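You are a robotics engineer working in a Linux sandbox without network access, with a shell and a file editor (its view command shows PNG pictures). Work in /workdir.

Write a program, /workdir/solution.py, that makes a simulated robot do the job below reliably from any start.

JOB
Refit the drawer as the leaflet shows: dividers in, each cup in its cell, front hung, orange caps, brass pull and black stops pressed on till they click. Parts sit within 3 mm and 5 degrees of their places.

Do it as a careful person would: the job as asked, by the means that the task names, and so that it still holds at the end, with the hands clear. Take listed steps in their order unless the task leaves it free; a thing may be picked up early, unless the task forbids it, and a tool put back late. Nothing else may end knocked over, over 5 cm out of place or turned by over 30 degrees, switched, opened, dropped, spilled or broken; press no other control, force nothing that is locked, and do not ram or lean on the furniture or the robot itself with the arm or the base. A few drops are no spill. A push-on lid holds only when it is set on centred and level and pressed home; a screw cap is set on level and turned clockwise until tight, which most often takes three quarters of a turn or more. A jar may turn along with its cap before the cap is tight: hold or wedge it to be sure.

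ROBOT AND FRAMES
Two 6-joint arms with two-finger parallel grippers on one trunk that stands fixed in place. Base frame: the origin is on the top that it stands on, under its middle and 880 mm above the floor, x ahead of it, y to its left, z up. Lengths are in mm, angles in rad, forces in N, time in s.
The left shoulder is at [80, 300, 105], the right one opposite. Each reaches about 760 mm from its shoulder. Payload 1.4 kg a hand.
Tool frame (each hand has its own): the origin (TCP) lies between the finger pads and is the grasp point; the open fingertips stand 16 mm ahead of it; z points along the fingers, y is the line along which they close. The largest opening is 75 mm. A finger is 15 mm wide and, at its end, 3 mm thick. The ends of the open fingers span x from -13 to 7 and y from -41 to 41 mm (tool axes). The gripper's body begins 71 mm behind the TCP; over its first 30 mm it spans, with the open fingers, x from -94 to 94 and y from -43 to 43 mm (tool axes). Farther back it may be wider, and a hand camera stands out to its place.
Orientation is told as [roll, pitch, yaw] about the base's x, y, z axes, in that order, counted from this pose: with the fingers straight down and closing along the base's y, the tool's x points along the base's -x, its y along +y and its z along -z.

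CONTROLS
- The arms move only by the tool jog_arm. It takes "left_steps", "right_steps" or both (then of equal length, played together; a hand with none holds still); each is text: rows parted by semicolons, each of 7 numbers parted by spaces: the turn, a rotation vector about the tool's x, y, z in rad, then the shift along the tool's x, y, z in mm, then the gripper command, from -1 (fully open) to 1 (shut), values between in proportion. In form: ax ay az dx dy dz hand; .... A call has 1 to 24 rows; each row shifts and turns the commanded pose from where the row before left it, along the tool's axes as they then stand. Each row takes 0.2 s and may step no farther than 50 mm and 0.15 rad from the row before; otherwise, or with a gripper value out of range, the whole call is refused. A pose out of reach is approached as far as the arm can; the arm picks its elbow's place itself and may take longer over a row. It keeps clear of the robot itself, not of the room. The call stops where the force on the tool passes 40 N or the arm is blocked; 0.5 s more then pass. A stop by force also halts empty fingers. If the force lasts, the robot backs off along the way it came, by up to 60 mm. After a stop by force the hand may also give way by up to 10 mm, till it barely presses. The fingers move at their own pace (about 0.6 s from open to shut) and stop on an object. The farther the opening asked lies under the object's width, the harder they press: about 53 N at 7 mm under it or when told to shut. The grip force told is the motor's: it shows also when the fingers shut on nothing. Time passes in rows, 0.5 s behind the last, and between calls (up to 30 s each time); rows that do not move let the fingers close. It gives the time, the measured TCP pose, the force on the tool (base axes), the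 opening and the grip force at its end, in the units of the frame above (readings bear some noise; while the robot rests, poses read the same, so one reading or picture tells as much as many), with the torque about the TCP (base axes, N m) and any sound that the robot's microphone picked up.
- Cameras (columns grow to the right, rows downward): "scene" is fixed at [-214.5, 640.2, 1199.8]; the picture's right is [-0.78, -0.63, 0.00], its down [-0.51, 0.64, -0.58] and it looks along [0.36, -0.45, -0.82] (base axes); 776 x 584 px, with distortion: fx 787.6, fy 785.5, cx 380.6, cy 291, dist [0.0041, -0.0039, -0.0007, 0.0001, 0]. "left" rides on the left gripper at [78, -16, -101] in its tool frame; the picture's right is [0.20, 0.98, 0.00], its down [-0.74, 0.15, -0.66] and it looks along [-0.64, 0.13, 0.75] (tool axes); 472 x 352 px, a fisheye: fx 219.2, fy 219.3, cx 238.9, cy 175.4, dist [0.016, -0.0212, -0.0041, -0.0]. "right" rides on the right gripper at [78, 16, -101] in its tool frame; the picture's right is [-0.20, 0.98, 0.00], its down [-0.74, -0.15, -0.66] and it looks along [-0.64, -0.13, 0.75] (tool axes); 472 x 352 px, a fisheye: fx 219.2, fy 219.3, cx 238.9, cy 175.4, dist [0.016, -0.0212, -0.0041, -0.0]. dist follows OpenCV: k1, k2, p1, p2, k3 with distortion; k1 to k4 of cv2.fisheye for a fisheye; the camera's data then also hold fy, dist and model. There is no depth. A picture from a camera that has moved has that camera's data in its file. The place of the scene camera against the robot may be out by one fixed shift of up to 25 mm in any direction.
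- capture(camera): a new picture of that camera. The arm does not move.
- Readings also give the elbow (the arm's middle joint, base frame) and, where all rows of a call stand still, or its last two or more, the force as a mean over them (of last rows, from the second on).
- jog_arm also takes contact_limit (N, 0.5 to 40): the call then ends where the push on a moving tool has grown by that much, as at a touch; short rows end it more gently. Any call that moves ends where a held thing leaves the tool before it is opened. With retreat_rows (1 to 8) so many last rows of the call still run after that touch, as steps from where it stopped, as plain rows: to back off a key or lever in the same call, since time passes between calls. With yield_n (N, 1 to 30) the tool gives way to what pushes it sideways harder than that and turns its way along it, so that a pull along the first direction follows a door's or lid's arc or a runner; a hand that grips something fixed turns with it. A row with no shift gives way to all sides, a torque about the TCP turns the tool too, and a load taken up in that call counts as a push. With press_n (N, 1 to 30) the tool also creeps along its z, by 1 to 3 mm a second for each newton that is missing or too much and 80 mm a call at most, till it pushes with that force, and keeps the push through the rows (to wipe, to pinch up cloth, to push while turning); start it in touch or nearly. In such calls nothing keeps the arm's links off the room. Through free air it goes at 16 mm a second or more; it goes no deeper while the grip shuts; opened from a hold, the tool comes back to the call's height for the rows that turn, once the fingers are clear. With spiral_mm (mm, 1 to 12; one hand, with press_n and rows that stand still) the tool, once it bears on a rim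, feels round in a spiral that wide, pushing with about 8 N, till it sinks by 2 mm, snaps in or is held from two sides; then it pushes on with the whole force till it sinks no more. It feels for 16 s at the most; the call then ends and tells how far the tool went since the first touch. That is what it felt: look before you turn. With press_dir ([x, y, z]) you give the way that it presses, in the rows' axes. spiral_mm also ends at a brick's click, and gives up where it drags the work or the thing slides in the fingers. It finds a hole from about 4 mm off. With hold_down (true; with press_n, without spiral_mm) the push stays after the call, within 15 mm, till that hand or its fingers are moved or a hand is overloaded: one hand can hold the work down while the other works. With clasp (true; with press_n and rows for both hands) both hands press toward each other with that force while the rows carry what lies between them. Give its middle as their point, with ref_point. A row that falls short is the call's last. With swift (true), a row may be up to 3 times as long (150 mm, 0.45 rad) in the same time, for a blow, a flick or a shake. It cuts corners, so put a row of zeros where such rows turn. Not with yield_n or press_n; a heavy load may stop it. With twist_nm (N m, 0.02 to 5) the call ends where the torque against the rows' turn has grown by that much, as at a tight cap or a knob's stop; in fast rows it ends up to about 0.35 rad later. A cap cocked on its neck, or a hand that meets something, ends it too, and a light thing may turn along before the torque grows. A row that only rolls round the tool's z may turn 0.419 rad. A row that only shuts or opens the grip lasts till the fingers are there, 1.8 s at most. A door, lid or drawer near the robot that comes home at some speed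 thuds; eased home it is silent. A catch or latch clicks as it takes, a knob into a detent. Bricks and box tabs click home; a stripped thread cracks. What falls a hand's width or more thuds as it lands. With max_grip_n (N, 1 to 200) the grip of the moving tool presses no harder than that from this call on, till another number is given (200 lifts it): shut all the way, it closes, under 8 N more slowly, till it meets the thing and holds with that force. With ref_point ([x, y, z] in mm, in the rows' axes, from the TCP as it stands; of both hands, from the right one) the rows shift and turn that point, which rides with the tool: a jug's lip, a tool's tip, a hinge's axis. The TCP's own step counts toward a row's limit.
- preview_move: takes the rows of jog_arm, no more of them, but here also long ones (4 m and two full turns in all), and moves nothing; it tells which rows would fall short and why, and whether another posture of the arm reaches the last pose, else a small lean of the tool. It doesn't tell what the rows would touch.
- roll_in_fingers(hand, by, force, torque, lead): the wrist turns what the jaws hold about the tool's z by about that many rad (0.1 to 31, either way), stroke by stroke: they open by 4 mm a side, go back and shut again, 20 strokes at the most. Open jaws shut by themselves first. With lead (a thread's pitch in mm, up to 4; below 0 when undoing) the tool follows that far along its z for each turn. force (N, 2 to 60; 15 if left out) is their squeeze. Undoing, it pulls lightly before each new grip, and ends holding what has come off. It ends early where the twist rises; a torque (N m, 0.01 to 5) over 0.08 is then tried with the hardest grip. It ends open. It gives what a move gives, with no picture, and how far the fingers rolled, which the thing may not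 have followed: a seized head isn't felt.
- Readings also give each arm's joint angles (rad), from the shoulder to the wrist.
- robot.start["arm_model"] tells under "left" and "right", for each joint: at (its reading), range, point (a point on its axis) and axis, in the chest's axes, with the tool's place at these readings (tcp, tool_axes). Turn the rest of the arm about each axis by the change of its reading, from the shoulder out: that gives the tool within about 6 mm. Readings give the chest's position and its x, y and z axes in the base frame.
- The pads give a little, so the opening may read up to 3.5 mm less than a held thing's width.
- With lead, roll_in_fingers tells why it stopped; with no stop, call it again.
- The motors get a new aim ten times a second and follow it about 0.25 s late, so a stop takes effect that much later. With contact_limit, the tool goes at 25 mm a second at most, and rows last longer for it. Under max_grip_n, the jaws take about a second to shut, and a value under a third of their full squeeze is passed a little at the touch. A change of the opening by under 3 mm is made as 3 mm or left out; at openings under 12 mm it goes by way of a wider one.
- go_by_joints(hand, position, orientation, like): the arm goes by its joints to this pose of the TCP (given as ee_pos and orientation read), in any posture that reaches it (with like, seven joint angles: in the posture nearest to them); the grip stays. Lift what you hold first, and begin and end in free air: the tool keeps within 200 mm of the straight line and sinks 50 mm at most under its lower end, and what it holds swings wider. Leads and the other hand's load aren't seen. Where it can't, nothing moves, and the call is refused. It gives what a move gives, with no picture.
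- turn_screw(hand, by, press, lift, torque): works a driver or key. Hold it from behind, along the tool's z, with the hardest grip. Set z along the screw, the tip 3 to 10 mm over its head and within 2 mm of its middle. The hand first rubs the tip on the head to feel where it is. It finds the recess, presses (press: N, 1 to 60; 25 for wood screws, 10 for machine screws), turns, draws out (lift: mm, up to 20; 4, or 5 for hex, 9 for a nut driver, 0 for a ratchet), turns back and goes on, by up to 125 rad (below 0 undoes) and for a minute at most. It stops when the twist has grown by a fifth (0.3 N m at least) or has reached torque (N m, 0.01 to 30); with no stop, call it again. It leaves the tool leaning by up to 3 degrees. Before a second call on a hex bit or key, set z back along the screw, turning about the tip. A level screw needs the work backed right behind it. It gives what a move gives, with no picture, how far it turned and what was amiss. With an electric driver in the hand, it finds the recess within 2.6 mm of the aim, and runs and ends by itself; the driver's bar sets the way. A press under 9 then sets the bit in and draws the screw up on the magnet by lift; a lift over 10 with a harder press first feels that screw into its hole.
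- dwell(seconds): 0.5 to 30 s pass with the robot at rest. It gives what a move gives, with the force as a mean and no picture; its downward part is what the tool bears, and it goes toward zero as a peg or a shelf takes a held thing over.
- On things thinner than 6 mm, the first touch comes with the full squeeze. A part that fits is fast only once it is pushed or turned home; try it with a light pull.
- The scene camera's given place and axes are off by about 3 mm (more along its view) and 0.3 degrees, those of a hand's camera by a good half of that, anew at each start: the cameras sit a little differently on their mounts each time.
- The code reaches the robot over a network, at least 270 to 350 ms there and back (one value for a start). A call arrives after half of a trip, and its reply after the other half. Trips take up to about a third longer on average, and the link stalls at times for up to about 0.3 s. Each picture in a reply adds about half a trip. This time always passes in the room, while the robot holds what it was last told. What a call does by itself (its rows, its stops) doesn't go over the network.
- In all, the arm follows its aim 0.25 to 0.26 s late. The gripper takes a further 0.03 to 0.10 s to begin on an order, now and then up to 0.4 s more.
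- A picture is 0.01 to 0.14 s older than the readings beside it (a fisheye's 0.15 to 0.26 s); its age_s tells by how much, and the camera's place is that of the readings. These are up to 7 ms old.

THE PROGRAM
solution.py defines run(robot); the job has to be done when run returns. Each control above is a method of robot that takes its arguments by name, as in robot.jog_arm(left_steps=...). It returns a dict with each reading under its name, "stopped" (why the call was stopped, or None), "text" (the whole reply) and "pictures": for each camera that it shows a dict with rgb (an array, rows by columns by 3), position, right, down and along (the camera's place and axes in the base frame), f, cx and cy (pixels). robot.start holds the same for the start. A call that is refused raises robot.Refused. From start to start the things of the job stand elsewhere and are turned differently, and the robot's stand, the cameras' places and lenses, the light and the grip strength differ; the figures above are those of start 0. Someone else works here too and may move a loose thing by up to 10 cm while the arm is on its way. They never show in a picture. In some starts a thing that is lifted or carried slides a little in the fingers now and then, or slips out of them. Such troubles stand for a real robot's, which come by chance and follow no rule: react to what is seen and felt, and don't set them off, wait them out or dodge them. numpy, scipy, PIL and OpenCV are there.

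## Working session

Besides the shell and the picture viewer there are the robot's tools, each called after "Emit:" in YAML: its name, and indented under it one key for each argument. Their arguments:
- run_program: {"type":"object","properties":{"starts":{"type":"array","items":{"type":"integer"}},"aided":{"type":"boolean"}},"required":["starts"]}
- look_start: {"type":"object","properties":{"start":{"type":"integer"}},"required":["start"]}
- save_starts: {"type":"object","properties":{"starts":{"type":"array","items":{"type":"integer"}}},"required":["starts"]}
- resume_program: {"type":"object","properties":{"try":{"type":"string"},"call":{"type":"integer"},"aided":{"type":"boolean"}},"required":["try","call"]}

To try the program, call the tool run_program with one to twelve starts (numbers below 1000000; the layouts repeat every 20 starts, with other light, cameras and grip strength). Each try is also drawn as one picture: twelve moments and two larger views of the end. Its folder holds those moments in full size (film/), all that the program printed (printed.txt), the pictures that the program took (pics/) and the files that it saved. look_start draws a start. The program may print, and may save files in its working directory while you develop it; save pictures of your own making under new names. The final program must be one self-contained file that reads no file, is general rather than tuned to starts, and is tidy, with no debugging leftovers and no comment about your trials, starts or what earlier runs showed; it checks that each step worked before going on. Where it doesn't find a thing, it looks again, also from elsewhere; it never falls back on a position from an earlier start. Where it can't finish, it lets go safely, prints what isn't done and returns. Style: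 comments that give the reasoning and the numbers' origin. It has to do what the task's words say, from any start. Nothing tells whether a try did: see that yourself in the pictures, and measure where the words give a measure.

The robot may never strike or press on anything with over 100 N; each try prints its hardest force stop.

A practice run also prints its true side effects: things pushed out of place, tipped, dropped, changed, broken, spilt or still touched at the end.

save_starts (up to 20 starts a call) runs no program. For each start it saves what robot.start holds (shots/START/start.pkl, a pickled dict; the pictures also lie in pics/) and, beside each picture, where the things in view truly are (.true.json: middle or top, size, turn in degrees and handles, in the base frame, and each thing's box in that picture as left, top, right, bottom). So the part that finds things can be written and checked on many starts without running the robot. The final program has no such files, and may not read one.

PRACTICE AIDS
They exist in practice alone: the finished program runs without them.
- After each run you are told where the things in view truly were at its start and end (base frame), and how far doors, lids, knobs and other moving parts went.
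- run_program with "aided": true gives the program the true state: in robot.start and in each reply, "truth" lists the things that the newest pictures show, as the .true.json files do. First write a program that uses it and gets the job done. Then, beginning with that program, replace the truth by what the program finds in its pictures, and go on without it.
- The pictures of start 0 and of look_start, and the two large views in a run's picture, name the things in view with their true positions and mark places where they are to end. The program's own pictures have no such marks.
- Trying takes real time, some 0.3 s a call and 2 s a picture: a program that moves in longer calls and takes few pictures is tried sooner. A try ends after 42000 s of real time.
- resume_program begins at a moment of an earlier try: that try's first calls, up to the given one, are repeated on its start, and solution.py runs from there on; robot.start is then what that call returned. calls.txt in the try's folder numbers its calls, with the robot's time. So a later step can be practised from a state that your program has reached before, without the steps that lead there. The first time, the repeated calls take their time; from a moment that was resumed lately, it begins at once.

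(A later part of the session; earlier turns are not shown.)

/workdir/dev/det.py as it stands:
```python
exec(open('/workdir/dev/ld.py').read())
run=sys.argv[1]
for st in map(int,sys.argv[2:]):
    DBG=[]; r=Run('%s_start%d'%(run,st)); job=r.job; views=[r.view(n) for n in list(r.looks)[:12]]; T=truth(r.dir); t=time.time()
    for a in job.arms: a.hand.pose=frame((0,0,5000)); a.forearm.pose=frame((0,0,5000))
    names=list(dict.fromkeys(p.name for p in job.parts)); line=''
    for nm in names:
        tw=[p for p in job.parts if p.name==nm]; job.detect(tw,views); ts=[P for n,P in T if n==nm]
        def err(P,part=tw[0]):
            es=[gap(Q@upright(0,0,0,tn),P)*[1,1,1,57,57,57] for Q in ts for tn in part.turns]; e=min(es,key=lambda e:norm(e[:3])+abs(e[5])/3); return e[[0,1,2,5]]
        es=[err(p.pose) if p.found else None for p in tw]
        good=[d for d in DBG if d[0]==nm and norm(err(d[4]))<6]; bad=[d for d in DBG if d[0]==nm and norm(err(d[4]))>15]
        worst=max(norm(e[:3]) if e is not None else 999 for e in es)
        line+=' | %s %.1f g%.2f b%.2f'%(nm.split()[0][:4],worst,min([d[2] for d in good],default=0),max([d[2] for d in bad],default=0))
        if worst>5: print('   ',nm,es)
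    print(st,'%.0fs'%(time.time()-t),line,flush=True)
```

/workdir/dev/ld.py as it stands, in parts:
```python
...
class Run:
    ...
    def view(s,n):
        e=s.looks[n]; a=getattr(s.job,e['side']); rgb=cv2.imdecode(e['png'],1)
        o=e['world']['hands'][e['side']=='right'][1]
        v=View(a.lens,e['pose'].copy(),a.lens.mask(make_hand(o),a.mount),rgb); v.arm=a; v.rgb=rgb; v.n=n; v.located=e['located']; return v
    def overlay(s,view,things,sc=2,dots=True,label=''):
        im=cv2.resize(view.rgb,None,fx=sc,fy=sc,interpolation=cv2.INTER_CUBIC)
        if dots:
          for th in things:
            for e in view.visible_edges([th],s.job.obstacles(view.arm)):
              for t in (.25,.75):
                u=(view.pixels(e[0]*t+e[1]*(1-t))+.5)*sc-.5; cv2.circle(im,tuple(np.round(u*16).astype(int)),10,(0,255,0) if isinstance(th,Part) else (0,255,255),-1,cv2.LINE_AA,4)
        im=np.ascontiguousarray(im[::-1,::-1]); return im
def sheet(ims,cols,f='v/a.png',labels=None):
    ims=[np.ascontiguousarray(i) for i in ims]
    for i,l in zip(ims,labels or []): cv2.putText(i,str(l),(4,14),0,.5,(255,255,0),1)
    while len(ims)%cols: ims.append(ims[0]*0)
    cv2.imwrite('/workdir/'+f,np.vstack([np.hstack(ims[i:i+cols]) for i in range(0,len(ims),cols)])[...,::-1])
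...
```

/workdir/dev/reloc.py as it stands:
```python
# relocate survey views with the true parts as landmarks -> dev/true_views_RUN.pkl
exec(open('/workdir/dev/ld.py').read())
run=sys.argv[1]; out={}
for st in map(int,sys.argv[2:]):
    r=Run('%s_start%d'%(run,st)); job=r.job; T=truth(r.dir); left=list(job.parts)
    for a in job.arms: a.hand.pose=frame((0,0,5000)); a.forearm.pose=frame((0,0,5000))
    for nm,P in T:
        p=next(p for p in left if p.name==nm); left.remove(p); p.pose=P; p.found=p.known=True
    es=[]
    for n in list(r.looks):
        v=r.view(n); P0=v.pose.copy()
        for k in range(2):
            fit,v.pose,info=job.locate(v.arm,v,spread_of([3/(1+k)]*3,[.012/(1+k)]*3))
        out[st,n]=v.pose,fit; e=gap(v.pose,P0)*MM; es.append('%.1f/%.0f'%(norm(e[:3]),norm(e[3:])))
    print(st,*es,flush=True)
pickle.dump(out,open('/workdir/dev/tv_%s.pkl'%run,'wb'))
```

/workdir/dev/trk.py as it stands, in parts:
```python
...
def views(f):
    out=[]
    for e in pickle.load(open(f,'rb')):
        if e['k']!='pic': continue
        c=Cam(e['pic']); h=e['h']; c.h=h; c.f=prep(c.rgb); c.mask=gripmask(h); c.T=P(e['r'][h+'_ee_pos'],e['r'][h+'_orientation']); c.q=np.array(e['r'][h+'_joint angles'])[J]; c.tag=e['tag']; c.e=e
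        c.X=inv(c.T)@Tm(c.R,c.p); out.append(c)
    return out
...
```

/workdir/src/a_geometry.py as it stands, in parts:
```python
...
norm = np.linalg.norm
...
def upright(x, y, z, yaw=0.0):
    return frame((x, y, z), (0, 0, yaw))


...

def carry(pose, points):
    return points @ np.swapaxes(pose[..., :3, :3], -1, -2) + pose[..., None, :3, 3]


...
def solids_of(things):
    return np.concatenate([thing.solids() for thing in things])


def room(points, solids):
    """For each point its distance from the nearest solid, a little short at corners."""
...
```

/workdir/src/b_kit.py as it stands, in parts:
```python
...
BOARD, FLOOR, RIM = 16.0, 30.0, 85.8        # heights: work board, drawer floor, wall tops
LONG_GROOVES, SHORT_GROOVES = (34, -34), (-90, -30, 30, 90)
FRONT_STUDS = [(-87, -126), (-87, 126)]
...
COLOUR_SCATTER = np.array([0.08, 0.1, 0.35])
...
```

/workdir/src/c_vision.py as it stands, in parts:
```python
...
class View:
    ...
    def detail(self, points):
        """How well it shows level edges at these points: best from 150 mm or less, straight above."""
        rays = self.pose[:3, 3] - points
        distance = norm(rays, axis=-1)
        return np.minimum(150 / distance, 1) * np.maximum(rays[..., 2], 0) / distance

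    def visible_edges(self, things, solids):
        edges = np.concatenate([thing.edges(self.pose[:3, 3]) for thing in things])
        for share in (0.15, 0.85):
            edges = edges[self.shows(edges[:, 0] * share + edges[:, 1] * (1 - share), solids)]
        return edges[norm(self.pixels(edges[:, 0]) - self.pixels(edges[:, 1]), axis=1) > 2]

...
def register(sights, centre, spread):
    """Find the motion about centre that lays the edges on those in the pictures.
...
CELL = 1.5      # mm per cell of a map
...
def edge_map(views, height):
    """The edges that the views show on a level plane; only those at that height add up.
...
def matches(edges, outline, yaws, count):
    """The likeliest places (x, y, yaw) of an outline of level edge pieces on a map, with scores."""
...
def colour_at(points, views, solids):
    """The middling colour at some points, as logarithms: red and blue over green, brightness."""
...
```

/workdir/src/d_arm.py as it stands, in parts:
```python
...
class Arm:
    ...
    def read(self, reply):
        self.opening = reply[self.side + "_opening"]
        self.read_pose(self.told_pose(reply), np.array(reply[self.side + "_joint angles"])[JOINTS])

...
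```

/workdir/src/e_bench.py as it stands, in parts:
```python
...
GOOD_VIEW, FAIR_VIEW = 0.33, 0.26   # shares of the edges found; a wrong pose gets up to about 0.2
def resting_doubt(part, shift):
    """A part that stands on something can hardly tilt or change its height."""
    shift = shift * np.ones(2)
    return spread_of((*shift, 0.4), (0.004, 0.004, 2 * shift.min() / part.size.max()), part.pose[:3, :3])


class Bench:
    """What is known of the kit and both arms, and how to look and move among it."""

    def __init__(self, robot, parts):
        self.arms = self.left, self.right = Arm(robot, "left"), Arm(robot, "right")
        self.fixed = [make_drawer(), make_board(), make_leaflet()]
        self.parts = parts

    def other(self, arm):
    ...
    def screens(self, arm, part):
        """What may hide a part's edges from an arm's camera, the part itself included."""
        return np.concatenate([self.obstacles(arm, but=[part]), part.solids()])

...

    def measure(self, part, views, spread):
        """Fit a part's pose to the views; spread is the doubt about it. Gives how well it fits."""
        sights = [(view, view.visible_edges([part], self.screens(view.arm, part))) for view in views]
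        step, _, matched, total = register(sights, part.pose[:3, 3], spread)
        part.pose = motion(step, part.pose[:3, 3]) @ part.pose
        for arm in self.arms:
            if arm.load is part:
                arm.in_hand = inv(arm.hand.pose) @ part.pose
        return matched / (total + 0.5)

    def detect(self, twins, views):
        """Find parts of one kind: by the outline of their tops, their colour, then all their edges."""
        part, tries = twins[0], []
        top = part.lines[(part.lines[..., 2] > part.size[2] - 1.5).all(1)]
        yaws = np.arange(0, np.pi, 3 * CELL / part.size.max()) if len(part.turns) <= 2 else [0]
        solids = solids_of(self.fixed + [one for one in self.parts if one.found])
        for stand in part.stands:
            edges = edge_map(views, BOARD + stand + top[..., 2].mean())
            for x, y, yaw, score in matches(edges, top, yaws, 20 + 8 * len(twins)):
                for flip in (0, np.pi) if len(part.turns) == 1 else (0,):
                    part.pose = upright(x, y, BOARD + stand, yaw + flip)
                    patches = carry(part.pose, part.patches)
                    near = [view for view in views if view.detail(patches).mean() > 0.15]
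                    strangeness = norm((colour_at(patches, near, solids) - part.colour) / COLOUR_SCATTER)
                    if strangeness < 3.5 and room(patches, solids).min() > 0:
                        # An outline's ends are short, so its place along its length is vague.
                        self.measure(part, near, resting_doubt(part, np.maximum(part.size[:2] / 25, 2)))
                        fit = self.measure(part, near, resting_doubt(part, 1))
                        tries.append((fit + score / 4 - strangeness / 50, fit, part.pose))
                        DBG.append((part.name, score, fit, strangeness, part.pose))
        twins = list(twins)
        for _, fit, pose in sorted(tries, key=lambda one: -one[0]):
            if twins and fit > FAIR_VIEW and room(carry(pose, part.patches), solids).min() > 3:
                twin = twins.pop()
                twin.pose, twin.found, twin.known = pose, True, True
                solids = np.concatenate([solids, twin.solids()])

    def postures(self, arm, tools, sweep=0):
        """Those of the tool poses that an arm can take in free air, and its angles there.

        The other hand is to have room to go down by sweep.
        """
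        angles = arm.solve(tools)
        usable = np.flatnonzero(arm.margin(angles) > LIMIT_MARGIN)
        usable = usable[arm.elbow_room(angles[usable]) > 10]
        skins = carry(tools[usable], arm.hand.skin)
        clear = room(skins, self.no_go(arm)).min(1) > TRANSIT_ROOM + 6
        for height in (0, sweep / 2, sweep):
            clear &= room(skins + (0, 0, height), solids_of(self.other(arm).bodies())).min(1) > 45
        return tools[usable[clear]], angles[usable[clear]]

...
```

Emit:
run_program:
  starts: [32,33,34,35,36,37,38,39]

```text
start 32: the program ran to its end; ended at 85 s after 50 calls; force stops 0; side effects: none; picture: runs/017_start32/film.png
truly, at the start (base frame, mm): long divider middle [330.0, 408.0, 34.0], turned 0.0 degrees; long divider middle [330.0, 371.0, 34.0], turned 0.0 degrees; short divider middle [285.0, 334.0, 34.0], turned 0.0 degrees; short divider middle [285.0, 297.0, 34.0], turned 0.0 degrees; short divider middle [285.0, 260.0, 34.0], turned 0.0 degrees; short divider middle [285.0, 223.0, 34.0], turned 0.0 degrees; sage drawer front panel middle [340.0, -393.0, 62.0], turned 0.0 degrees; red insert cup middle [315.0, -309.0, 42.0], turned -90.0 degrees; blue insert cup middle [315.0, -227.0, 42.0], turned -90.0 degrees; yellow insert cup middle [407.0, -244.0, 42.0], turned -90.0 degrees; white insert cup middle [407.0, -326.0, 42.0], turned -90.0 degrees; brass edge pull middle [183.0, -292.0, 30.0], turned -90.0 degrees; locking cap middle [250.0, -213.0, 24.0], turned -90.0 degrees; rubber stop middle [250.0, -306.0, 23.0], turned -90.0 degrees; locking cap middle [250.0, -259.0, 24.0], turned -90.0 degrees; drawer work board middle [385.0, 0.0, 31.0], turned -90.0 degrees
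truly, at the end (base frame, mm): long divider middle [330.0, 408.0, 34.0], turned 0.0 degrees; long divider middle [330.0, 371.0, 34.0], turned 0.0 degrees; short divider middle [285.0, 334.0, 34.0], turned 0.0 degrees; short divider middle [285.0, 297.0, 34.0], turned 0.0 degrees; short divider middle [285.0, 260.0, 34.0], turned 0.0 degrees; short divider middle [285.0, 223.0, 34.0], turned 0.0 degrees; sage drawer front panel middle [340.0, -393.0, 62.0], turned 0.0 degrees; red insert cup middle [315.0, -309.0, 42.0], turned -90.0 degrees; blue insert cup middle [315.0, -227.0, 42.0], turned -90.0 degrees; yellow insert cup middle [407.0, -244.0, 42.0], turned -90.0 degrees; white insert cup middle [407.0, -326.0, 42.0], turned -90.0 degrees; brass edge pull middle [183.0, -292.0, 30.0], turned -90.0 degrees; locking cap middle [250.0, -213.0, 24.0], turned -90.0 degrees; rubber stop middle [250.0, -306.0, 23.0], turned -90.0 degrees; locking cap middle [250.0, -259.0, 24.0], turned -90.0 degrees; rubber stop middle [193.0, -213.0, 23.0], turned -90.0 degrees

start 33: the program ran to its end; ended at 88 s after 50 calls; force stops 0; side effects: none; picture: runs/017_start33/film.png
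truly, at the start (base frame, mm): long divider middle [330.0, 408.0, 34.0], turned 0.0 degrees; long divider middle [330.0, 371.0, 34.0], turned 0.0 degrees; short divider middle [285.0, 334.0, 34.0], turned 0.0 degrees; short divider middle [285.0, 297.0, 34.0], turned 0.0 degrees; short divider middle [285.0, 260.0, 34.0], turned 0.0 degrees; short divider middle [285.0, 223.0, 34.0], turned 0.0 degrees; sage drawer front panel middle [340.0, -393.0, 62.0], turned 0.0 degrees; red insert cup middle [315.0, -309.0, 42.0], turned -90.0 degrees; blue insert cup middle [315.0, -227.0, 42.0], turned -90.0 degrees; yellow insert cup middle [407.0, -244.0, 42.0], turned -90.0 degrees; white insert cup middle [407.0, -326.0, 42.0], turned -90.0 degrees; brass edge pull middle [183.0, -292.0, 30.0], turned -90.0 degrees; locking cap middle [250.0, -213.0, 24.0], turned -90.0 degrees; rubber stop middle [250.0, -306.0, 23.0], turned -90.0 degrees; locking cap middle [232.0, -271.0, 24.0], turned 127.0 degrees; rubber stop middle [193.0, -213.0, 23.0], turned -90.0 degrees
truly, at the end (base frame, mm): long divider middle [330.0, 408.0, 34.0], turned 0.0 degrees; long divider middle [330.0, 371.0, 34.0], turned 0.0 degrees; short divider middle [285.0, 334.0, 34.0], turned 0.0 degrees; short divider middle [285.0, 297.0, 34.0], turned 0.0 degrees; short divider middle [285.0, 260.0, 34.0], turned 0.0 degrees; short divider middle [285.0, 223.0, 34.0], turned 0.0 degrees; sage drawer front panel middle [340.0, -393.0, 62.0], turned 0.0 degrees; red insert cup middle [315.0, -309.0, 42.0], turned -90.0 degrees; blue insert cup middle [315.0, -227.0, 42.0], turned -90.0 degrees; yellow insert cup middle [407.0, -244.0, 42.0], turned -90.0 degrees; white insert cup middle [407.0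, -326.0, 42.0], turned -90.0 degrees; brass edge pull middle [183.0, -292.0, 30.0], turned -90.0 degrees; locking cap middle [250.0, -213.0, 24.0], turned -90.0 degrees; rubber stop middle [250.0, -306.0, 23.0], turned -90.0 degrees; locking cap middle [232.0, -271.0, 24.0], turned 127.0 degrees; rubber stop middle [193.0, -213.0, 23.0], turned -90.0 degrees

start 34: the program ran to its end; ended at 84 s after 51 calls; force stops 0; side effects: none; picture: runs/017_start34/film.png
truly, at the start (base frame, mm): long divider middle [330.0, 408.0, 34.0], turned 0.0 degrees; long divider middle [330.0, 371.0, 34.0], turned 0.0 degrees; short divider middle [285.0, 334.0, 34.0], turned 0.0 degrees; short divider middle [285.0, 297.0, 34.0], turned 0.0 degrees; short divider middle [285.0, 260.0, 34.0], turned 0.0 degrees; short divider middle [285.0, 223.0, 34.0], turned 0.0 degrees; sage drawer front panel middle [340.0, -393.0, 62.0], turned 0.0 degrees; red insert cup middle [315.0, -309.0, 42.0], turned -90.0 degrees; blue insert cup middle [315.0, -227.0, 42.0], turned -90.0 degrees; yellow insert cup middle [407.0, -244.0, 42.0], turned -90.0 degrees; white insert cup middle [407.0, -326.0, 42.0], turned -90.0 degrees; brass edge pull middle [183.0, -292.0, 30.0], turned -90.0 degrees; locking cap middle [250.0, -213.0, 24.0], turned -90.0 degrees; rubber stop middle [250.0, -306.0, 23.0], turned -90.0 degrees; locking cap middle [250.0, -259.0, 24.0], turned -90.0 degrees; rubber stop middle [193.0, -213.0, 23.0], turned -90.0 degrees
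truly, at the end (base frame, mm): long divider middle [330.0, 408.0, 34.0], turned 0.0 degrees; long divider middle [330.0, 371.0, 34.0], turned 0.0 degrees; short divider middle [285.0, 334.0, 34.0], turned 0.0 degrees; short divider middle [285.0, 297.0, 34.0], turned 0.0 degrees; short divider middle [285.0, 260.0, 34.0], turned 0.0 degrees; short divider middle [285.0, 223.0, 34.0], turned 0.0 degrees; sage drawer front panel middle [340.0, -393.0, 62.0], turned 0.0 degrees; red insert cup middle [315.0, -309.0, 42.0], turned -90.0 degrees; blue insert cup middle [315.0, -227.0, 42.0], turned -90.0 degrees; yellow insert cup middle [407.0, -244.0, 42.0], turned -90.0 degrees; white insert cup middle [407.0, -326.0, 42.0], turned -90.0 degrees; brass edge pull middle [183.0, -292.0, 30.0], turned -90.0 degrees; locking cap middle [250.0, -213.0, 24.0], turned -90.0 degrees; rubber stop middle [250.0, -306.0, 23.0], turned -90.0 degrees; locking cap middle [250.0, -259.0, 24.0], turned -90.0 degrees; rubber stop middle [193.0, -213.0, 23.0], turned -90.0 degrees

start 35: the program ran to its end; ended at 88 s after 50 calls; force stops 0; side effects: none; picture: runs/017_start35/film.png
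truly, at the start (base frame, mm): long divider middle [330.0, 408.0, 34.0], turned 0.0 degrees; long divider middle [330.0, 371.0, 34.0], turned 0.0 degrees; short divider middle [285.0, 334.0, 34.0], turned 0.0 degrees; short divider middle [285.0, 297.0, 34.0], turned 0.0 degrees; short divider middle [285.0, 260.0, 34.0], turned 0.0 degrees; short divider middle [285.0, 223.0, 34.0], turned 0.0 degrees; sage drawer front panel middle [340.0, -393.0, 62.0], turned 0.0 degrees; red insert cup middle [315.0, -309.0, 42.0], turned -90.0 degrees; blue insert cup middle [328.0, -224.0, 42.0], turned 12.0 degrees; yellow insert cup middle [407.0, -244.0, 42.0], turned -90.0 degrees; white insert cup middle [407.0, -326.0, 42.0], turned -90.0 degrees; brass edge pull middle [183.0, -292.0, 30.0], turned -90.0 degrees; locking cap middle [250.0, -213.0, 24.0], turned -90.0 degrees; rubber stop middle [250.0, -306.0, 23.0], turned -90.0 degrees; locking cap middle [250.0, -259.0, 24.0], turned -90.0 degrees; rubber stop middle [193.0, -213.0, 23.0], turned -90.0 degrees
truly, at the end (base frame, mm): long divider middle [330.0, 408.0, 34.0], turned 0.0 degrees; long divider middle [330.0, 371.0, 34.0], turned 0.0 degrees; short divider middle [285.0, 334.0, 34.0], turned 0.0 degrees; short divider middle [285.0, 297.0, 34.0], turned 0.0 degrees; short divider middle [285.0, 260.0, 34.0], turned 0.0 degrees; short divider middle [285.0, 223.0, 34.0], turned 0.0 degrees; sage drawer front panel middle [340.0, -393.0, 62.0], turned 0.0 degrees; red insert cup middle [315.0, -309.0, 42.0], turned -90.0 degrees; blue insert cup middle [328.0, -224.0, 42.0], turned 12.0 degrees; yellow insert cup middle [407.0, -244.0, 42.0], turned -90.0 degrees; white insert cup middle [407.0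, -326.0, 42.0], turned -90.0 degrees; brass edge pull middle [183.0, -292.0, 30.0], turned -90.0 degrees; locking cap middle [250.0, -213.0, 24.0], turned -90.0 degrees; rubber stop middle [250.0, -306.0, 23.0], turned -90.0 degrees; locking cap middle [250.0, -259.0, 24.0], turned -90.0 degrees; rubber stop middle [193.0, -213.0, 23.0], turned -90.0 degrees

start 36: the program ran to its end; ended at 85 s after 50 calls; force stops 0; side effects: none; picture: runs/017_start36/film.png
truly, at the start (base frame, mm): long divider middle [330.0, 408.0, 34.0], turned 0.0 degrees; long divider middle [330.0, 371.0, 34.0], turned 0.0 degrees; short divider middle [285.0, 334.0, 34.0], turned 0.0 degrees; short divider middle [285.0, 297.0, 34.0], turned 0.0 degrees; short divider middle [285.0, 260.0, 34.0], turned 0.0 degrees; short divider middle [285.0, 223.0, 34.0], turned 0.0 degrees; sage drawer front panel middle [340.0, -393.0, 62.0], turned 0.0 degrees; red insert cup middle [315.0, -309.0, 42.0], turned -90.0 degrees; blue insert cup middle [315.0, -227.0, 42.0], turned -90.0 degrees; yellow insert cup middle [407.0, -244.0, 42.0], turned -90.0 degrees; white insert cup middle [407.0, -326.0, 42.0], turned -90.0 degrees; brass edge pull middle [183.0, -292.0, 30.0], turned -90.0 degrees; locking cap middle [250.0, -213.0, 24.0], turned -90.0 degrees; rubber stop middle [250.0, -306.0, 23.0], turned -90.0 degrees; locking cap middle [250.0, -259.0, 24.0], turned -90.0 degrees; rubber stop middle [193.0, -213.0, 23.0], turned -90.0 degrees
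truly, at the end (base frame, mm): long divider middle [330.0, 408.0, 34.0], turned 0.0 degrees; long divider middle [330.0, 371.0, 34.0], turned 0.0 degrees; short divider middle [285.0, 334.0, 34.0], turned 0.0 degrees; short divider middle [285.0, 297.0, 34.0], turned 0.0 degrees; short divider middle [285.0, 260.0, 34.0], turned 0.0 degrees; short divider middle [285.0, 223.0, 34.0], turned 0.0 degrees; sage drawer front panel middle [340.0, -393.0, 62.0], turned 0.0 degrees; red insert cup middle [315.0, -309.0, 42.0], turned -90.0 degrees; blue insert cup middle [315.0, -227.0, 42.0], turned -90.0 degrees; yellow insert cup middle [407.0, -244.0, 42.0], turned -90.0 degrees; white insert cup middle [407.0, -326.0, 42.0], turned -90.0 degrees; brass edge pull middle [183.0, -292.0, 30.0], turned -90.0 degrees; locking cap middle [250.0, -213.0, 24.0], turned -90.0 degrees; rubber stop middle [250.0, -306.0, 23.0], turned -90.0 degrees; locking cap middle [250.0, -259.0, 24.0], turned -90.0 degrees; rubber stop middle [193.0, -213.0, 23.0], turned -90.0 degrees

start 37: the program ran to its end; ended at 89 s after 50 calls; force stops 0; side effects: none; picture: runs/017_start37/film.png
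truly, at the start (base frame, mm): long divider middle [330.0, 408.0, 34.0], turned 0.0 degrees; long divider middle [330.0, 371.0, 34.0], turned 0.0 degrees; short divider middle [285.0, 334.0, 34.0], turned 0.0 degrees; short divider middle [285.0, 297.0, 34.0], turned 0.0 degrees; short divider middle [285.0, 260.0, 34.0], turned 0.0 degrees; short divider middle [285.0, 223.0, 34.0], turned 0.0 degrees; sage drawer front panel middle [340.0, -393.0, 62.0], turned 0.0 degrees; red insert cup middle [315.0, -309.0, 42.0], turned -90.0 degrees; blue insert cup middle [315.0, -227.0, 42.0], turned -90.0 degrees; yellow insert cup middle [407.0, -244.0, 42.0], turned -90.0 degrees; white insert cup middle [407.0, -326.0, 42.0], turned -90.0 degrees; brass edge pull middle [183.0, -292.0, 30.0], turned -90.0 degrees; locking cap middle [250.0, -213.0, 24.0], turned -90.0 degrees; rubber stop middle [250.0, -306.0, 23.0], turned -90.0 degrees; locking cap middle [250.0, -259.0, 24.0], turned -90.0 degrees; rubber stop middle [193.0, -213.0, 23.0], turned -90.0 degrees
truly, at the end (base frame, mm): long divider middle [330.0, 408.0, 34.0], turned 0.0 degrees; long divider middle [330.0, 371.0, 34.0], turned 0.0 degrees; short divider middle [285.0, 334.0, 34.0], turned 0.0 degrees; short divider middle [285.0, 297.0, 34.0], turned 0.0 degrees; short divider middle [285.0, 260.0, 34.0], turned 0.0 degrees; short divider middle [285.0, 223.0, 34.0], turned 0.0 degrees; sage drawer front panel middle [340.0, -393.0, 62.0], turned 0.0 degrees; red insert cup middle [315.0, -309.0, 42.0], turned -90.0 degrees; blue insert cup middle [315.0, -227.0, 42.0], turned -90.0 degrees; yellow insert cup middle [407.0, -244.0, 42.0], turned -90.0 degrees; white insert cup middle [407.0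, -326.0, 42.0], turned -90.0 degrees; brass edge pull middle [183.0, -292.0, 30.0], turned -90.0 degrees; locking cap middle [250.0, -213.0, 24.0], turned -90.0 degrees; rubber stop middle [250.0, -306.0, 23.0], turned -90.0 degrees; locking cap middle [250.0, -259.0, 24.0], turned -90.0 degrees; rubber stop middle [193.0, -213.0, 23.0], turned -90.0 degrees

start 38: the program ran to its end; ended at 88 s after 50 calls; force stops 0; side effects: none; picture: runs/017_start38/film.png
truly, at the start (base frame, mm): long divider middle [330.0, 408.0, 34.0], turned 0.0 degrees; long divider middle [330.0, 371.0, 34.0], turned 0.0 degrees; short divider middle [285.0, 334.0, 34.0], turned 0.0 degrees; short divider middle [285.0, 297.0, 34.0], turned 0.0 degrees; short divider middle [285.0, 260.0, 34.0], turned 0.0 degrees; short divider middle [285.0, 223.0, 34.0], turned 0.0 degrees; sage drawer front panel middle [340.0, -393.0, 62.0], turned 0.0 degrees; red insert cup middle [315.0, -309.0, 42.0], turned -90.0 degrees; blue insert cup middle [315.0, -227.0, 42.0], turned -90.0 degrees; yellow insert cup middle [407.0, -244.0, 42.0], turned -90.0 degrees; white insert cup middle [407.0, -326.0, 42.0], turned -90.0 degrees; brass edge pull middle [183.0, -292.0, 30.0], turned -90.0 degrees; locking cap middle [250.0, -213.0, 24.0], turned -90.0 degrees; rubber stop middle [255.0, -324.0, 23.0], turned 93.0 degrees; locking cap middle [250.0, -259.0, 24.0], turned -90.0 degrees; rubber stop middle [193.0, -213.0, 23.0], turned -90.0 degrees
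truly, at the end (base frame, mm): long divider middle [330.0, 408.0, 34.0], turned 0.0 degrees; long divider middle [330.0, 371.0, 34.0], turned 0.0 degrees; short divider middle [285.0, 334.0, 34.0], turned 0.0 degrees; short divider middle [285.0, 297.0, 34.0], turned 0.0 degrees; short divider middle [285.0, 260.0, 34.0], turned 0.0 degrees; short divider middle [285.0, 223.0, 34.0], turned 0.0 degrees; sage drawer front panel middle [340.0, -393.0, 62.0], turned 0.0 degrees; red insert cup middle [315.0, -309.0, 42.0], turned -90.0 degrees; blue insert cup middle [315.0, -227.0, 42.0], turned -90.0 degrees; yellow insert cup middle [407.0, -244.0, 42.0], turned -90.0 degrees; white insert cup middle [407.0, -326.0, 42.0], turned -90.0 degrees; brass edge pull middle [183.0, -292.0, 30.0], turned -90.0 degrees; locking cap middle [250.0, -213.0, 24.0], turned -90.0 degrees; rubber stop middle [255.0, -324.0, 23.0], turned 93.0 degrees; locking cap middle [250.0, -259.0, 24.0], turned -90.0 degrees; rubber stop middle [193.0, -213.0, 23.0], turned -90.0 degrees

start 39: the program ran to its end; ended at 87 s after 50 calls; force stops 0; side effects: none; picture: runs/017_start39/film.png
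truly, at the start (base frame, mm): long divider middle [330.0, 408.0, 34.0], turned 0.0 degrees; long divider middle [330.0, 371.0, 34.0], turned 0.0 degrees; short divider middle [285.0, 334.0, 34.0], turned 0.0 degrees; short divider middle [285.0, 297.0, 34.0], turned 0.0 degrees; short divider middle [285.0, 260.0, 34.0], turned 0.0 degrees; short divider middle [285.0, 223.0, 34.0], turned 0.0 degrees; sage drawer front panel middle [340.0, -393.0, 62.0], turned 0.0 degrees; red insert cup middle [315.0, -309.0, 42.0], turned -90.0 degrees; blue insert cup middle [316.0, -213.0, 42.0], turned -128.0 degrees; yellow insert cup middle [407.0, -244.0, 42.0], turned -90.0 degrees; white insert cup middle [407.0, -326.0, 42.0], turned -90.0 degrees; brass edge pull middle [183.0, -292.0, 30.0], turned -90.0 degrees; locking cap middle [250.0, -213.0, 24.0], turned -90.0 degrees; rubber stop middle [233.0, -321.0, 23.0], turned -107.0 degrees; locking cap middle [250.0, -259.0, 24.0], turned -90.0 degrees; rubber stop middle [193.0, -213.0, 23.0], turned -90.0 degrees
truly, at the end (base frame, mm): long divider middle [330.0, 408.0, 34.0], turned 0.0 degrees; long divider middle [330.0, 371.0, 34.0], turned 0.0 degrees; short divider middle [285.0, 334.0, 34.0], turned 0.0 degrees; short divider middle [285.0, 297.0, 34.0], turned 0.0 degrees; short divider middle [285.0, 260.0, 34.0], turned 0.0 degrees; short divider middle [285.0, 223.0, 34.0], turned 0.0 degrees; sage drawer front panel middle [340.0, -393.0, 62.0], turned 0.0 degrees; red insert cup middle [315.0, -309.0, 42.0], turned -90.0 degrees; blue insert cup middle [316.0, -213.0, 42.0], turned -128.0 degrees; yellow insert cup middle [407.0, -244.0, 42.0], turned -90.0 degrees; white insert cup middle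 [407.0, -326.0, 42.0], turned -90.0 degrees; brass edge pull middle [183.0, -292.0, 30.0], turned -90.0 degrees; locking cap middle [250.0, -213.0, 24.0], turned -90.0 degrees; rubber stop middle [233.0, -321.0, 23.0], turned -107.0 degrees; locking cap middle [250.0, -259.0, 24.0], turned -90.0 degrees; rubber stop middle [193.0, -213.0, 23.0], turned -90.0 degrees
```

```bash
cd /workdir && cat > /tmp/t.py <<'E'
exec(open('/workdir/dev/ld.py').read())
r=Run('017_start39'); ns=list(r.looks)[:14]; ns=ns[2:7]+ns[9:]
sheet([r.overlay(r.view(n),[],sc=1,dots=False)[:,40:430] for n in ns],5,labels=ns)
E
python3 /tmp/t.py; grep -c . runs/017_start39/out.txt; grep 'route\|END' runs/017_start39/out.txt; python3 dev/reloc.py 017 $(seq 32 39)
```

```text
32
[6 10s] route l to [277.  70. 150.] [ -0.   -8.6 -17.2] ok
[9 15s] route l to [225.5 301.8 179.6] [  0.   -8.7 -10.5] ok
[12 20s] route l to [340.4 329.5 151.8] [ -0.    9.9 -78. ] ok
[15 26s] route l to [425.8 353.2 145.2] [  0.   13.5 -86. ] ok
[18 30s] route l to [257.1 404.9 155.8] [ -0.  -10.8 -60.4] ok
[21 35s] route l to [340.2 373.  153.1] [  0.  -16.8 -76.7] ok
[24 39s] route l to [296.4 297.9 161.1] [-0.1 -5.6 -0.3] ok
[31 55s] route r to [277. -70. 150.] [ 0.  -8.6 17.2] ok
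[34 60s] route r to [ 227.2 -218.1  150.8] [ 0.  -9.8 19.2] ok
[37 64s] route r to [ 286.3 -314.2  148.9] [ 0.  -7.7 76.4] ok
[40 69s] route r to [ 294.8 -380.1  146.7] [  0.  -10.8  72.3] ok
[43 73s] route r to [ 242.2 -357.1  175.8] [-0.  -9.  -1.1] ok
[46 78s] route r to [ 305.6 -248.5  146.8] [ 0.  -3.7 35.6] ok
[49 83s] route r to [ 294.2 -298.1  159.2] [-0.1 -5.7  0.1] ok
[50 87s] END real 86
32 0.1/0 0.9/3 1.0/2 1.2/3 1.1/4 0.7/3 0.9/3 0.4/1 1.4/6 1.7/7 2.5/8 3.1/9 2.4/6 1.0/5
33 1.4/5 0.7/2 1.3/3 2.6/7 0.7/1 1.3/4 1.2/3 0.9/3 0.6/3 1.3/3 1.5/4 1.3/4 1.6/6 0.9/4
34 0.7/2 0.4/2 0.5/2 1.9/7 1.8/6 1.8/5 1.1/3 0.9/4 0.1/1 1.1/4 1.9/4 0.7/4 1.0/2 2.6/8
35 0.7/3 0.8/4 2.4/6 0.7/5 1.8/5 3.2/9 2.4/4 0.6/3 0.1/0 1.1/3 1.1/6 1.1/4 1.2/3 0.3/1
36 1.4/4 1.2/4 0.4/1 2.5/8 2.3/7 2.0/7 1.8/6 0.8/3 1.0/5 1.3/5 2.4/5 1.7/5 1.9/6 1.9/4
37 0.7/3 0.2/1 1.0/2 1.9/4 2.4/6 1.2/5 1.3/2 0.8/2 0.4/2 1.6/5 1.3/3 1.1/4 0.7/4 1.8/4
38 0.5/2 0.4/1 1.0/2 1.5/4 2.6/9 3.4/13 2.4/8 0.9/4 0.6/2 1.5/5 1.2/3 1.0/3 1.2/2 1.0/3
39 0.8/3 0.5/3 0.7/2 2.7/9 3.5/10 1.3/3 3.3/5 0.3/1 0.1/1 0.8/4 1.3/3 2.5/5 1.5/4 1.0/4
```

View /workdir/v/a.png

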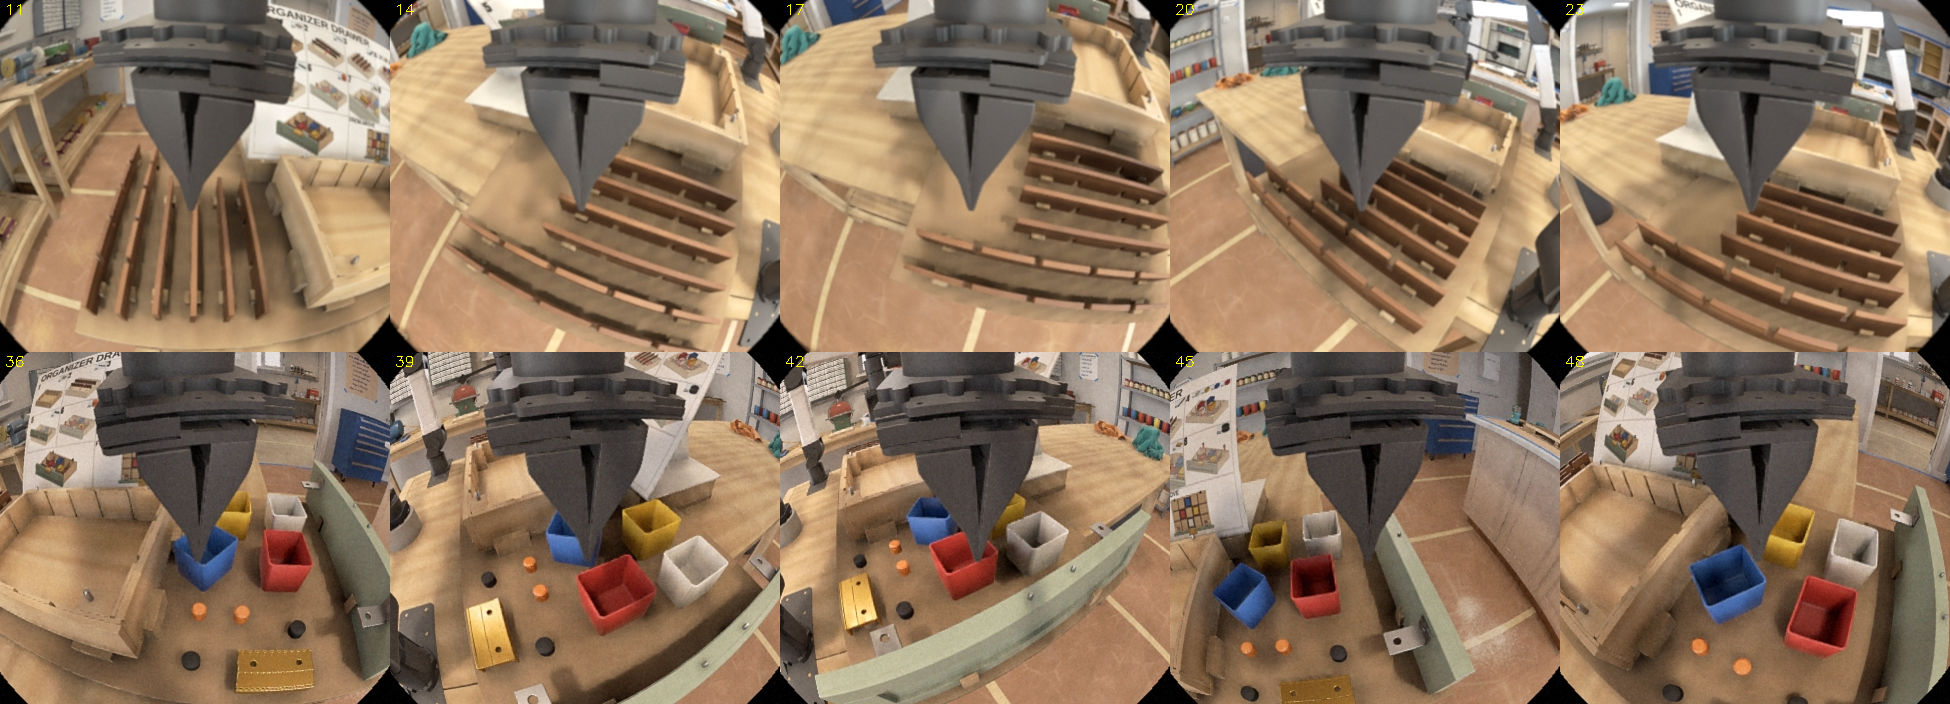

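```bash
cd /workdir && python3 - <<'E'
s=open('src/e_bench.py').read()
a=s.index("    def detect(self"); b=s.index("    def postures(")
s=s[:a]+'''    def detect(self, twins, views):
        """Find parts of one kind: by the outline of their tops, their colour, then all their edges."""
        part, tries = twins[0], []
        top = part.lines[(part.lines[..., 2] > part.size[2] - 1.5).all(1)]
        yaws = np.arange(0, np.pi, 3 * CELL / part.size.max()) if len(part.turns) <= 2 else [0]
        solids = solids_of(self.fixed + [one for one in self.parts if one.found])
        for stand in part.stands:
            edges = edge_map(views, BOARD + stand + top[..., 2].mean())
            for x, y, yaw, score in matches(edges, top, yaws, 20 + 8 * len(twins)):
                for flip in (0, np.pi) if len(part.turns) == 1 else (0,):
                    part.pose = upright(x, y, BOARD + stand, yaw + flip)
                    patches = carry(part.pose, part.patches)
                    near = [view for view in views if view.detail(patches).mean() > 0.15]
                    strangeness = norm((colour_at(patches, near, solids) - part.colour) / COLOUR_SCATTER)
                    if strangeness < 3.5 and room(patches, solids).min() > 0 and on_board(part):
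                        # An outline's ends are short, so its place along its length is vague.
                        self.measure(part, near, resting_doubt(part, np.maximum(part.size[:2] / 25, 2)))
                        fit = self.measure(part, near, resting_doubt(part, 1))
                        # Long edges fit a wrong part or way round too; ends, notches and brackets don't.
                        sights = self.sights(part, near)
                        length = part.pose[:3, part.size.argmax()]
                        sights = [(view, seen[np.abs(unit(seen[:, 1] - seen[:, 0]) @ length) < 0.9])
                                  for view, seen in sights]
                        *_, matched, total = register(sights, part.pose[:3, 3], resting_doubt(part, 0.5))
                        tries.append((fit + matched / (total + 5) + score - strangeness / 25, fit, part.pose))
                        DBG.append((part.name, score, fit, strangeness, part.pose, matched / (total + 5)))
        twins = list(twins)
        for _, fit, pose in sorted(tries, key=lambda one: -one[0]):
            if twins and fit > FAIR_VIEW and room(carry(pose, part.patches), solids).min() > 3:
                twin = twins.pop()
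                twin.pose, twin.found, twin.known = pose, True, True
                solids = np.concatenate([solids, twin.solids()])

'''+s[b:]
s=s.replace('''        sights = [(view, view.visible_edges([part], self.screens(view.arm, part))) for view in views]
        step, _, matched, total = register(sights, part.pose[:3, 3], spread)
''','''        step, _, matched, total = register(self.sights(part, views), part.pose[:3, 3], spread)
''')
s=s.replace('''    def measure(self, part''','''    def sights(self, part, views):
        return [(view, view.visible_edges([part], self.screens(view.arm, part))) for view in views]

    def measure(self, part''')
s=s.replace('''class Bench:''','''def on_board(part):
    return (np.abs(carry(part.pose, part.marks)[:, :2] - BOARD_MIDDLE) < BOARD_HALF + 8).all()


class Bench:''')
open('src/e_bench.py','w').write(s)
s=open('src/a_geometry.py').read()
s=s.replace('''def carry(pose, points):''','''def unit(vectors):
    return vectors / norm(vectors, axis=-1, keepdims=True)


def carry(pose, points):''')
open('src/a_geometry.py','w').write(s)
s=open('src/b_kit.py').read()
s=s.replace('''LONG_GROOVES, SHORT''','''BOARD_MIDDLE, BOARD_HALF = np.array([33, 0]), np.array([180, 430])
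LONG_GROOVES, SHORT''',1)
open('src/b_kit.py','w').write(s)
s=open('dev/det.py').read()
s=s.replace("[:12]","[:14]").replace("line+=' | %s %.1f g%.2f b%.2f'%(nm.split()[0][:4],worst,min([d[2] for d in good],default=0),max([d[2] for d in bad],default=0))",
"""R=lambda d:d[1]+d[2]+d[5]-d[3]/25
        g=min(max([R(d) for d in good if norm(d[4][:2,3]-Q[:2,3])<8],default=0) for Q in ts)
        line+=' | %s %.1f %.2f/%.2f'%(nm.split()[0][:3],worst,g,max([R(d) for d in bad],default=0)); ALL.append((nm,good,bad))""").replace("run=sys.argv[1]","run=sys.argv[1]; ALL=[]")
s+="pickle.dump(ALL,open('/tmp/det_%s.pkl'%sys.argv[2],'wb'))\n"
open('dev/det.py','w').write(s)
E
export OMP_NUM_THREADS=1 OPENBLAS_NUM_THREADS=1; (python3 dev/det.py 017 32 33 34 35 > /tmp/o1 &  python3 dev/det.py 017 36 37 38 39 > /tmp/o2; wait); cat /tmp/o1 /tmp/o2
```

```text
    front [None]
32 23s  | fro 999.0 0.00/0.54 | lon 1.1 1.35/1.07 | sho 0.6 1.67/0.86 | red 0.8 1.55/0.00 | blu 0.7 1.55/0.65 | yel 0.3 1.26/0.67 | whi 0.8 1.37/0.65 | bra 0.7 1.44/1.34 | ora 1.1 1.35/0.00 | bla 0.9 1.21/0.69
    long divider [array([   4.93, -148.26,    0.22,    0.02]), array([-0.91,  0.19, -0.4 ,  0.21])]
    short divider [array([61.09, 74.56, -0.56,  0.16]), array([-0.51, -0.07, -0.29,  0.14]), array([-0.44, -0.22, -0.14,  0.11]), array([-0.29, -0.18,  0.26,  0.04])]
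33 22s  | fro 0.6 1.52/1.31 | lon 148.3 0.00/1.05 | sho 96.4 0.00/1.17 | red 0.8 1.74/0.00 | blu 0.4 1.62/0.79 | yel 0.6 1.52/0.70 | whi 0.5 1.50/0.74 | bra 0.7 1.56/1.42 | ora 1.0 0.00/0.00 | bla 1.3 0.00/0.74
    front [None]
34 21s  | fro 999.0 0.00/0.00 | lon 1.4 1.30/0.91 | sho 1.0 1.50/1.22 | red 0.8 1.72/0.00 | blu 0.4 1.75/0.84 | yel 0.5 1.70/0.83 | whi 0.9 1.66/0.76 | bra 0.5 1.53/1.39 | ora 0.8 1.47/0.47 | bla 1.1 1.49/0.54
    front [None]
35 21s  | fro 999.0 0.00/0.71 | lon 1.3 1.06/0.86 | sho 1.3 1.30/0.86 | red 0.3 1.78/0.00 | blu 0.7 1.69/0.00 | yel 1.9 1.57/1.00 | whi 0.7 1.59/0.78 | bra 1.1 1.59/1.47 | ora 0.6 1.47/0.49 | bla 0.7 1.57/0.49
    front [None]
    long divider [array([-0.3 , -6.94,  0.52,  0.19]), array([-1.56, -0.75,  1.11,  0.21])]
36 22s  | fro 999.0 0.00/0.00 | lon 7.0 0.00/0.93 | sho 1.5 1.47/0.87 | red 1.0 1.75/0.00 | blu 0.4 1.57/0.00 | yel 0.9 1.35/0.59 | whi 1.2 1.50/0.67 | bra 1.0 1.69/1.55 | ora 1.1 1.40/0.00 | bla 1.0 1.43/0.63
    front [array([-0.05, 18.68,  1.09, -0.12])]
37 21s  | fro 18.7 0.00/0.69 | lon 1.5 1.39/1.00 | sho 1.1 1.59/0.94 | red 0.8 1.79/0.00 | blu 0.2 1.77/0.00 | yel 0.7 1.76/0.00 | whi 0.6 1.69/0.79 | bra 0.9 1.68/1.56 | ora 1.0 1.47/0.00 | bla 0.9 1.36/0.66
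    front [array([ 55.34, 369.2 ,   0.11, -89.08])]
38 27s  | fro 373.3 0.00/0.75 | lon 1.6 1.43/0.95 | sho 3.1 1.62/0.88 | red 0.1 1.81/0.00 | blu 0.6 1.82/0.00 | yel 0.4 1.64/0.77 | whi 1.1 1.64/0.82 | bra 0.6 1.70/1.56 | ora 0.8 1.41/0.00 | bla 1.0 1.62/0.48
    front [None]
39 22s  | fro 999.0 0.00/0.00 | lon 2.2 1.04/0.87 | sho 1.6 1.28/0.95 | red 0.5 1.71/0.00 | blu 0.5 1.77/0.00 | yel 0.4 1.58/0.00 | whi 1.0 1.45/0.78 | bra 1.0 1.57/1.38 | ora 0.7 1.31/0.00 | bla 1.1 0.00/0.62
```

```bash
cd /workdir && sed -i 's/np.array(\[33, 0\]), np.array(\[180, 430\])/np.array([43, 0]), np.array([190, 430])/' src/b_kit.py && cat > /tmp/t.py <<'E'
exec(open('/workdir/dev/ld.py').read())
ims=[]
for st in (33,36,35):
    r=Run('017_start%d'%st); views=[r.view(n) for n in r.looks]
    e=edge_map(views,52); im=np.zeros(e.shape+(3,)); im[...,0]=np.clip(-e.real,0,1); im[...,1]=np.clip(e.real,0,1); im[...,2]=np.abs(e.imag)
    im=(im[70:350,430:640]*330).clip(0,255).astype(np.uint8); ims.append(cv2.resize(im[::-1,::-1],None,fx=2,fy=2))
    part=r.job.parts[1]; top = part.lines[(part.lines[..., 2] > part.size[2] - 1.5).all(1)]
    print(st,[ '%.0f,%.0f:%.2f'%(m[0]+297,m[1],m[3]) for m in matches(e,top,np.arange(0,np.pi,3*CELL/306),36)])
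    if st==33: vs=[cv2.resize(r.overlay(v,[],sc=1,dots=False)[:,26:446],(420,352)) for v in views[2:5]]
a=np.vstack([np.hstack(ims),np.hstack(vs)]); cv2.imwrite('v/a.png',a[...,::-1])
E
python3 /tmp/t.py
```

```text
33 ['329,372:0.55', '269,372:0.45', '389,372:0.45', '329,400:0.39', '334,297:0.37', '334,260:0.37', '300,297:0.37', '324,297:0.37', '257,297:0.37', '335,224:0.37', '234,297:0.37', '318,260:0.37', '300,334:0.37', '334,334:0.36', '268,260:0.36', '299,260:0.36', '234,334:0.36', '354,224:0.36', '268,334:0.36', '356,297:0.36', '300,224:0.36', '356,260:0.35', '269,224:0.35', '234,222:0.35', '234,260:0.35', '359,334:0.35', '214,297:0.34', '214,334:0.33', '266,400:0.33', '449,372:0.33', '214,260:0.33', '278,400:0.33', '209,372:0.33', '386,402:0.32', '268,408:0.32', '180,15:0.27']
36 ['329,370:0.59', '389,370:0.49', '269,370:0.48', '329,402:0.40', '449,370:0.38', '262,297:0.38', '335,297:0.37', '326,297:0.37', '246,297:0.37', '300,297:0.37', '335,260:0.37', '353,400:0.37', '269,260:0.36', '302,260:0.36', '245,260:0.36', '356,297:0.35', '300,334:0.35', '335,334:0.35', '389,402:0.35', '269,334:0.35', '233,333:0.35', '244,334:0.35', '209,297:0.35', '269,400:0.35', '356,260:0.35', '335,224:0.34', '360,334:0.34', '209,370:0.34', '208,333:0.33', '210,260:0.33', '269,224:0.32', '234,222:0.31', '284,224:0.31', '449,402:0.26', '180,22:0.25', '416,298:0.25']
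35 ['329,370:0.52', '269,370:0.45', '389,370:0.40', '334,297:0.38', '354,222:0.37', '233,333:0.37', '336,222:0.37', '322,297:0.37', '300,297:0.37', '354,297:0.37', '334,260:0.37', '262,333:0.37', '300,260:0.37', '329,406:0.36', '214,333:0.36', '234,297:0.36', '335,333:0.36', '250,297:0.36', '257,297:0.36', '300,333:0.36', '260,260:0.36', '268,260:0.36', '272,297:0.35', '234,260:0.35', '323,333:0.35', '311,333:0.35', '356,260:0.35', '356,333:0.35', '270,222:0.35', '240,222:0.35', '212,297:0.34', '209,370:0.34', '214,260:0.33', '328,386:0.31', '268,399:0.30', '269,406:0.30']
```

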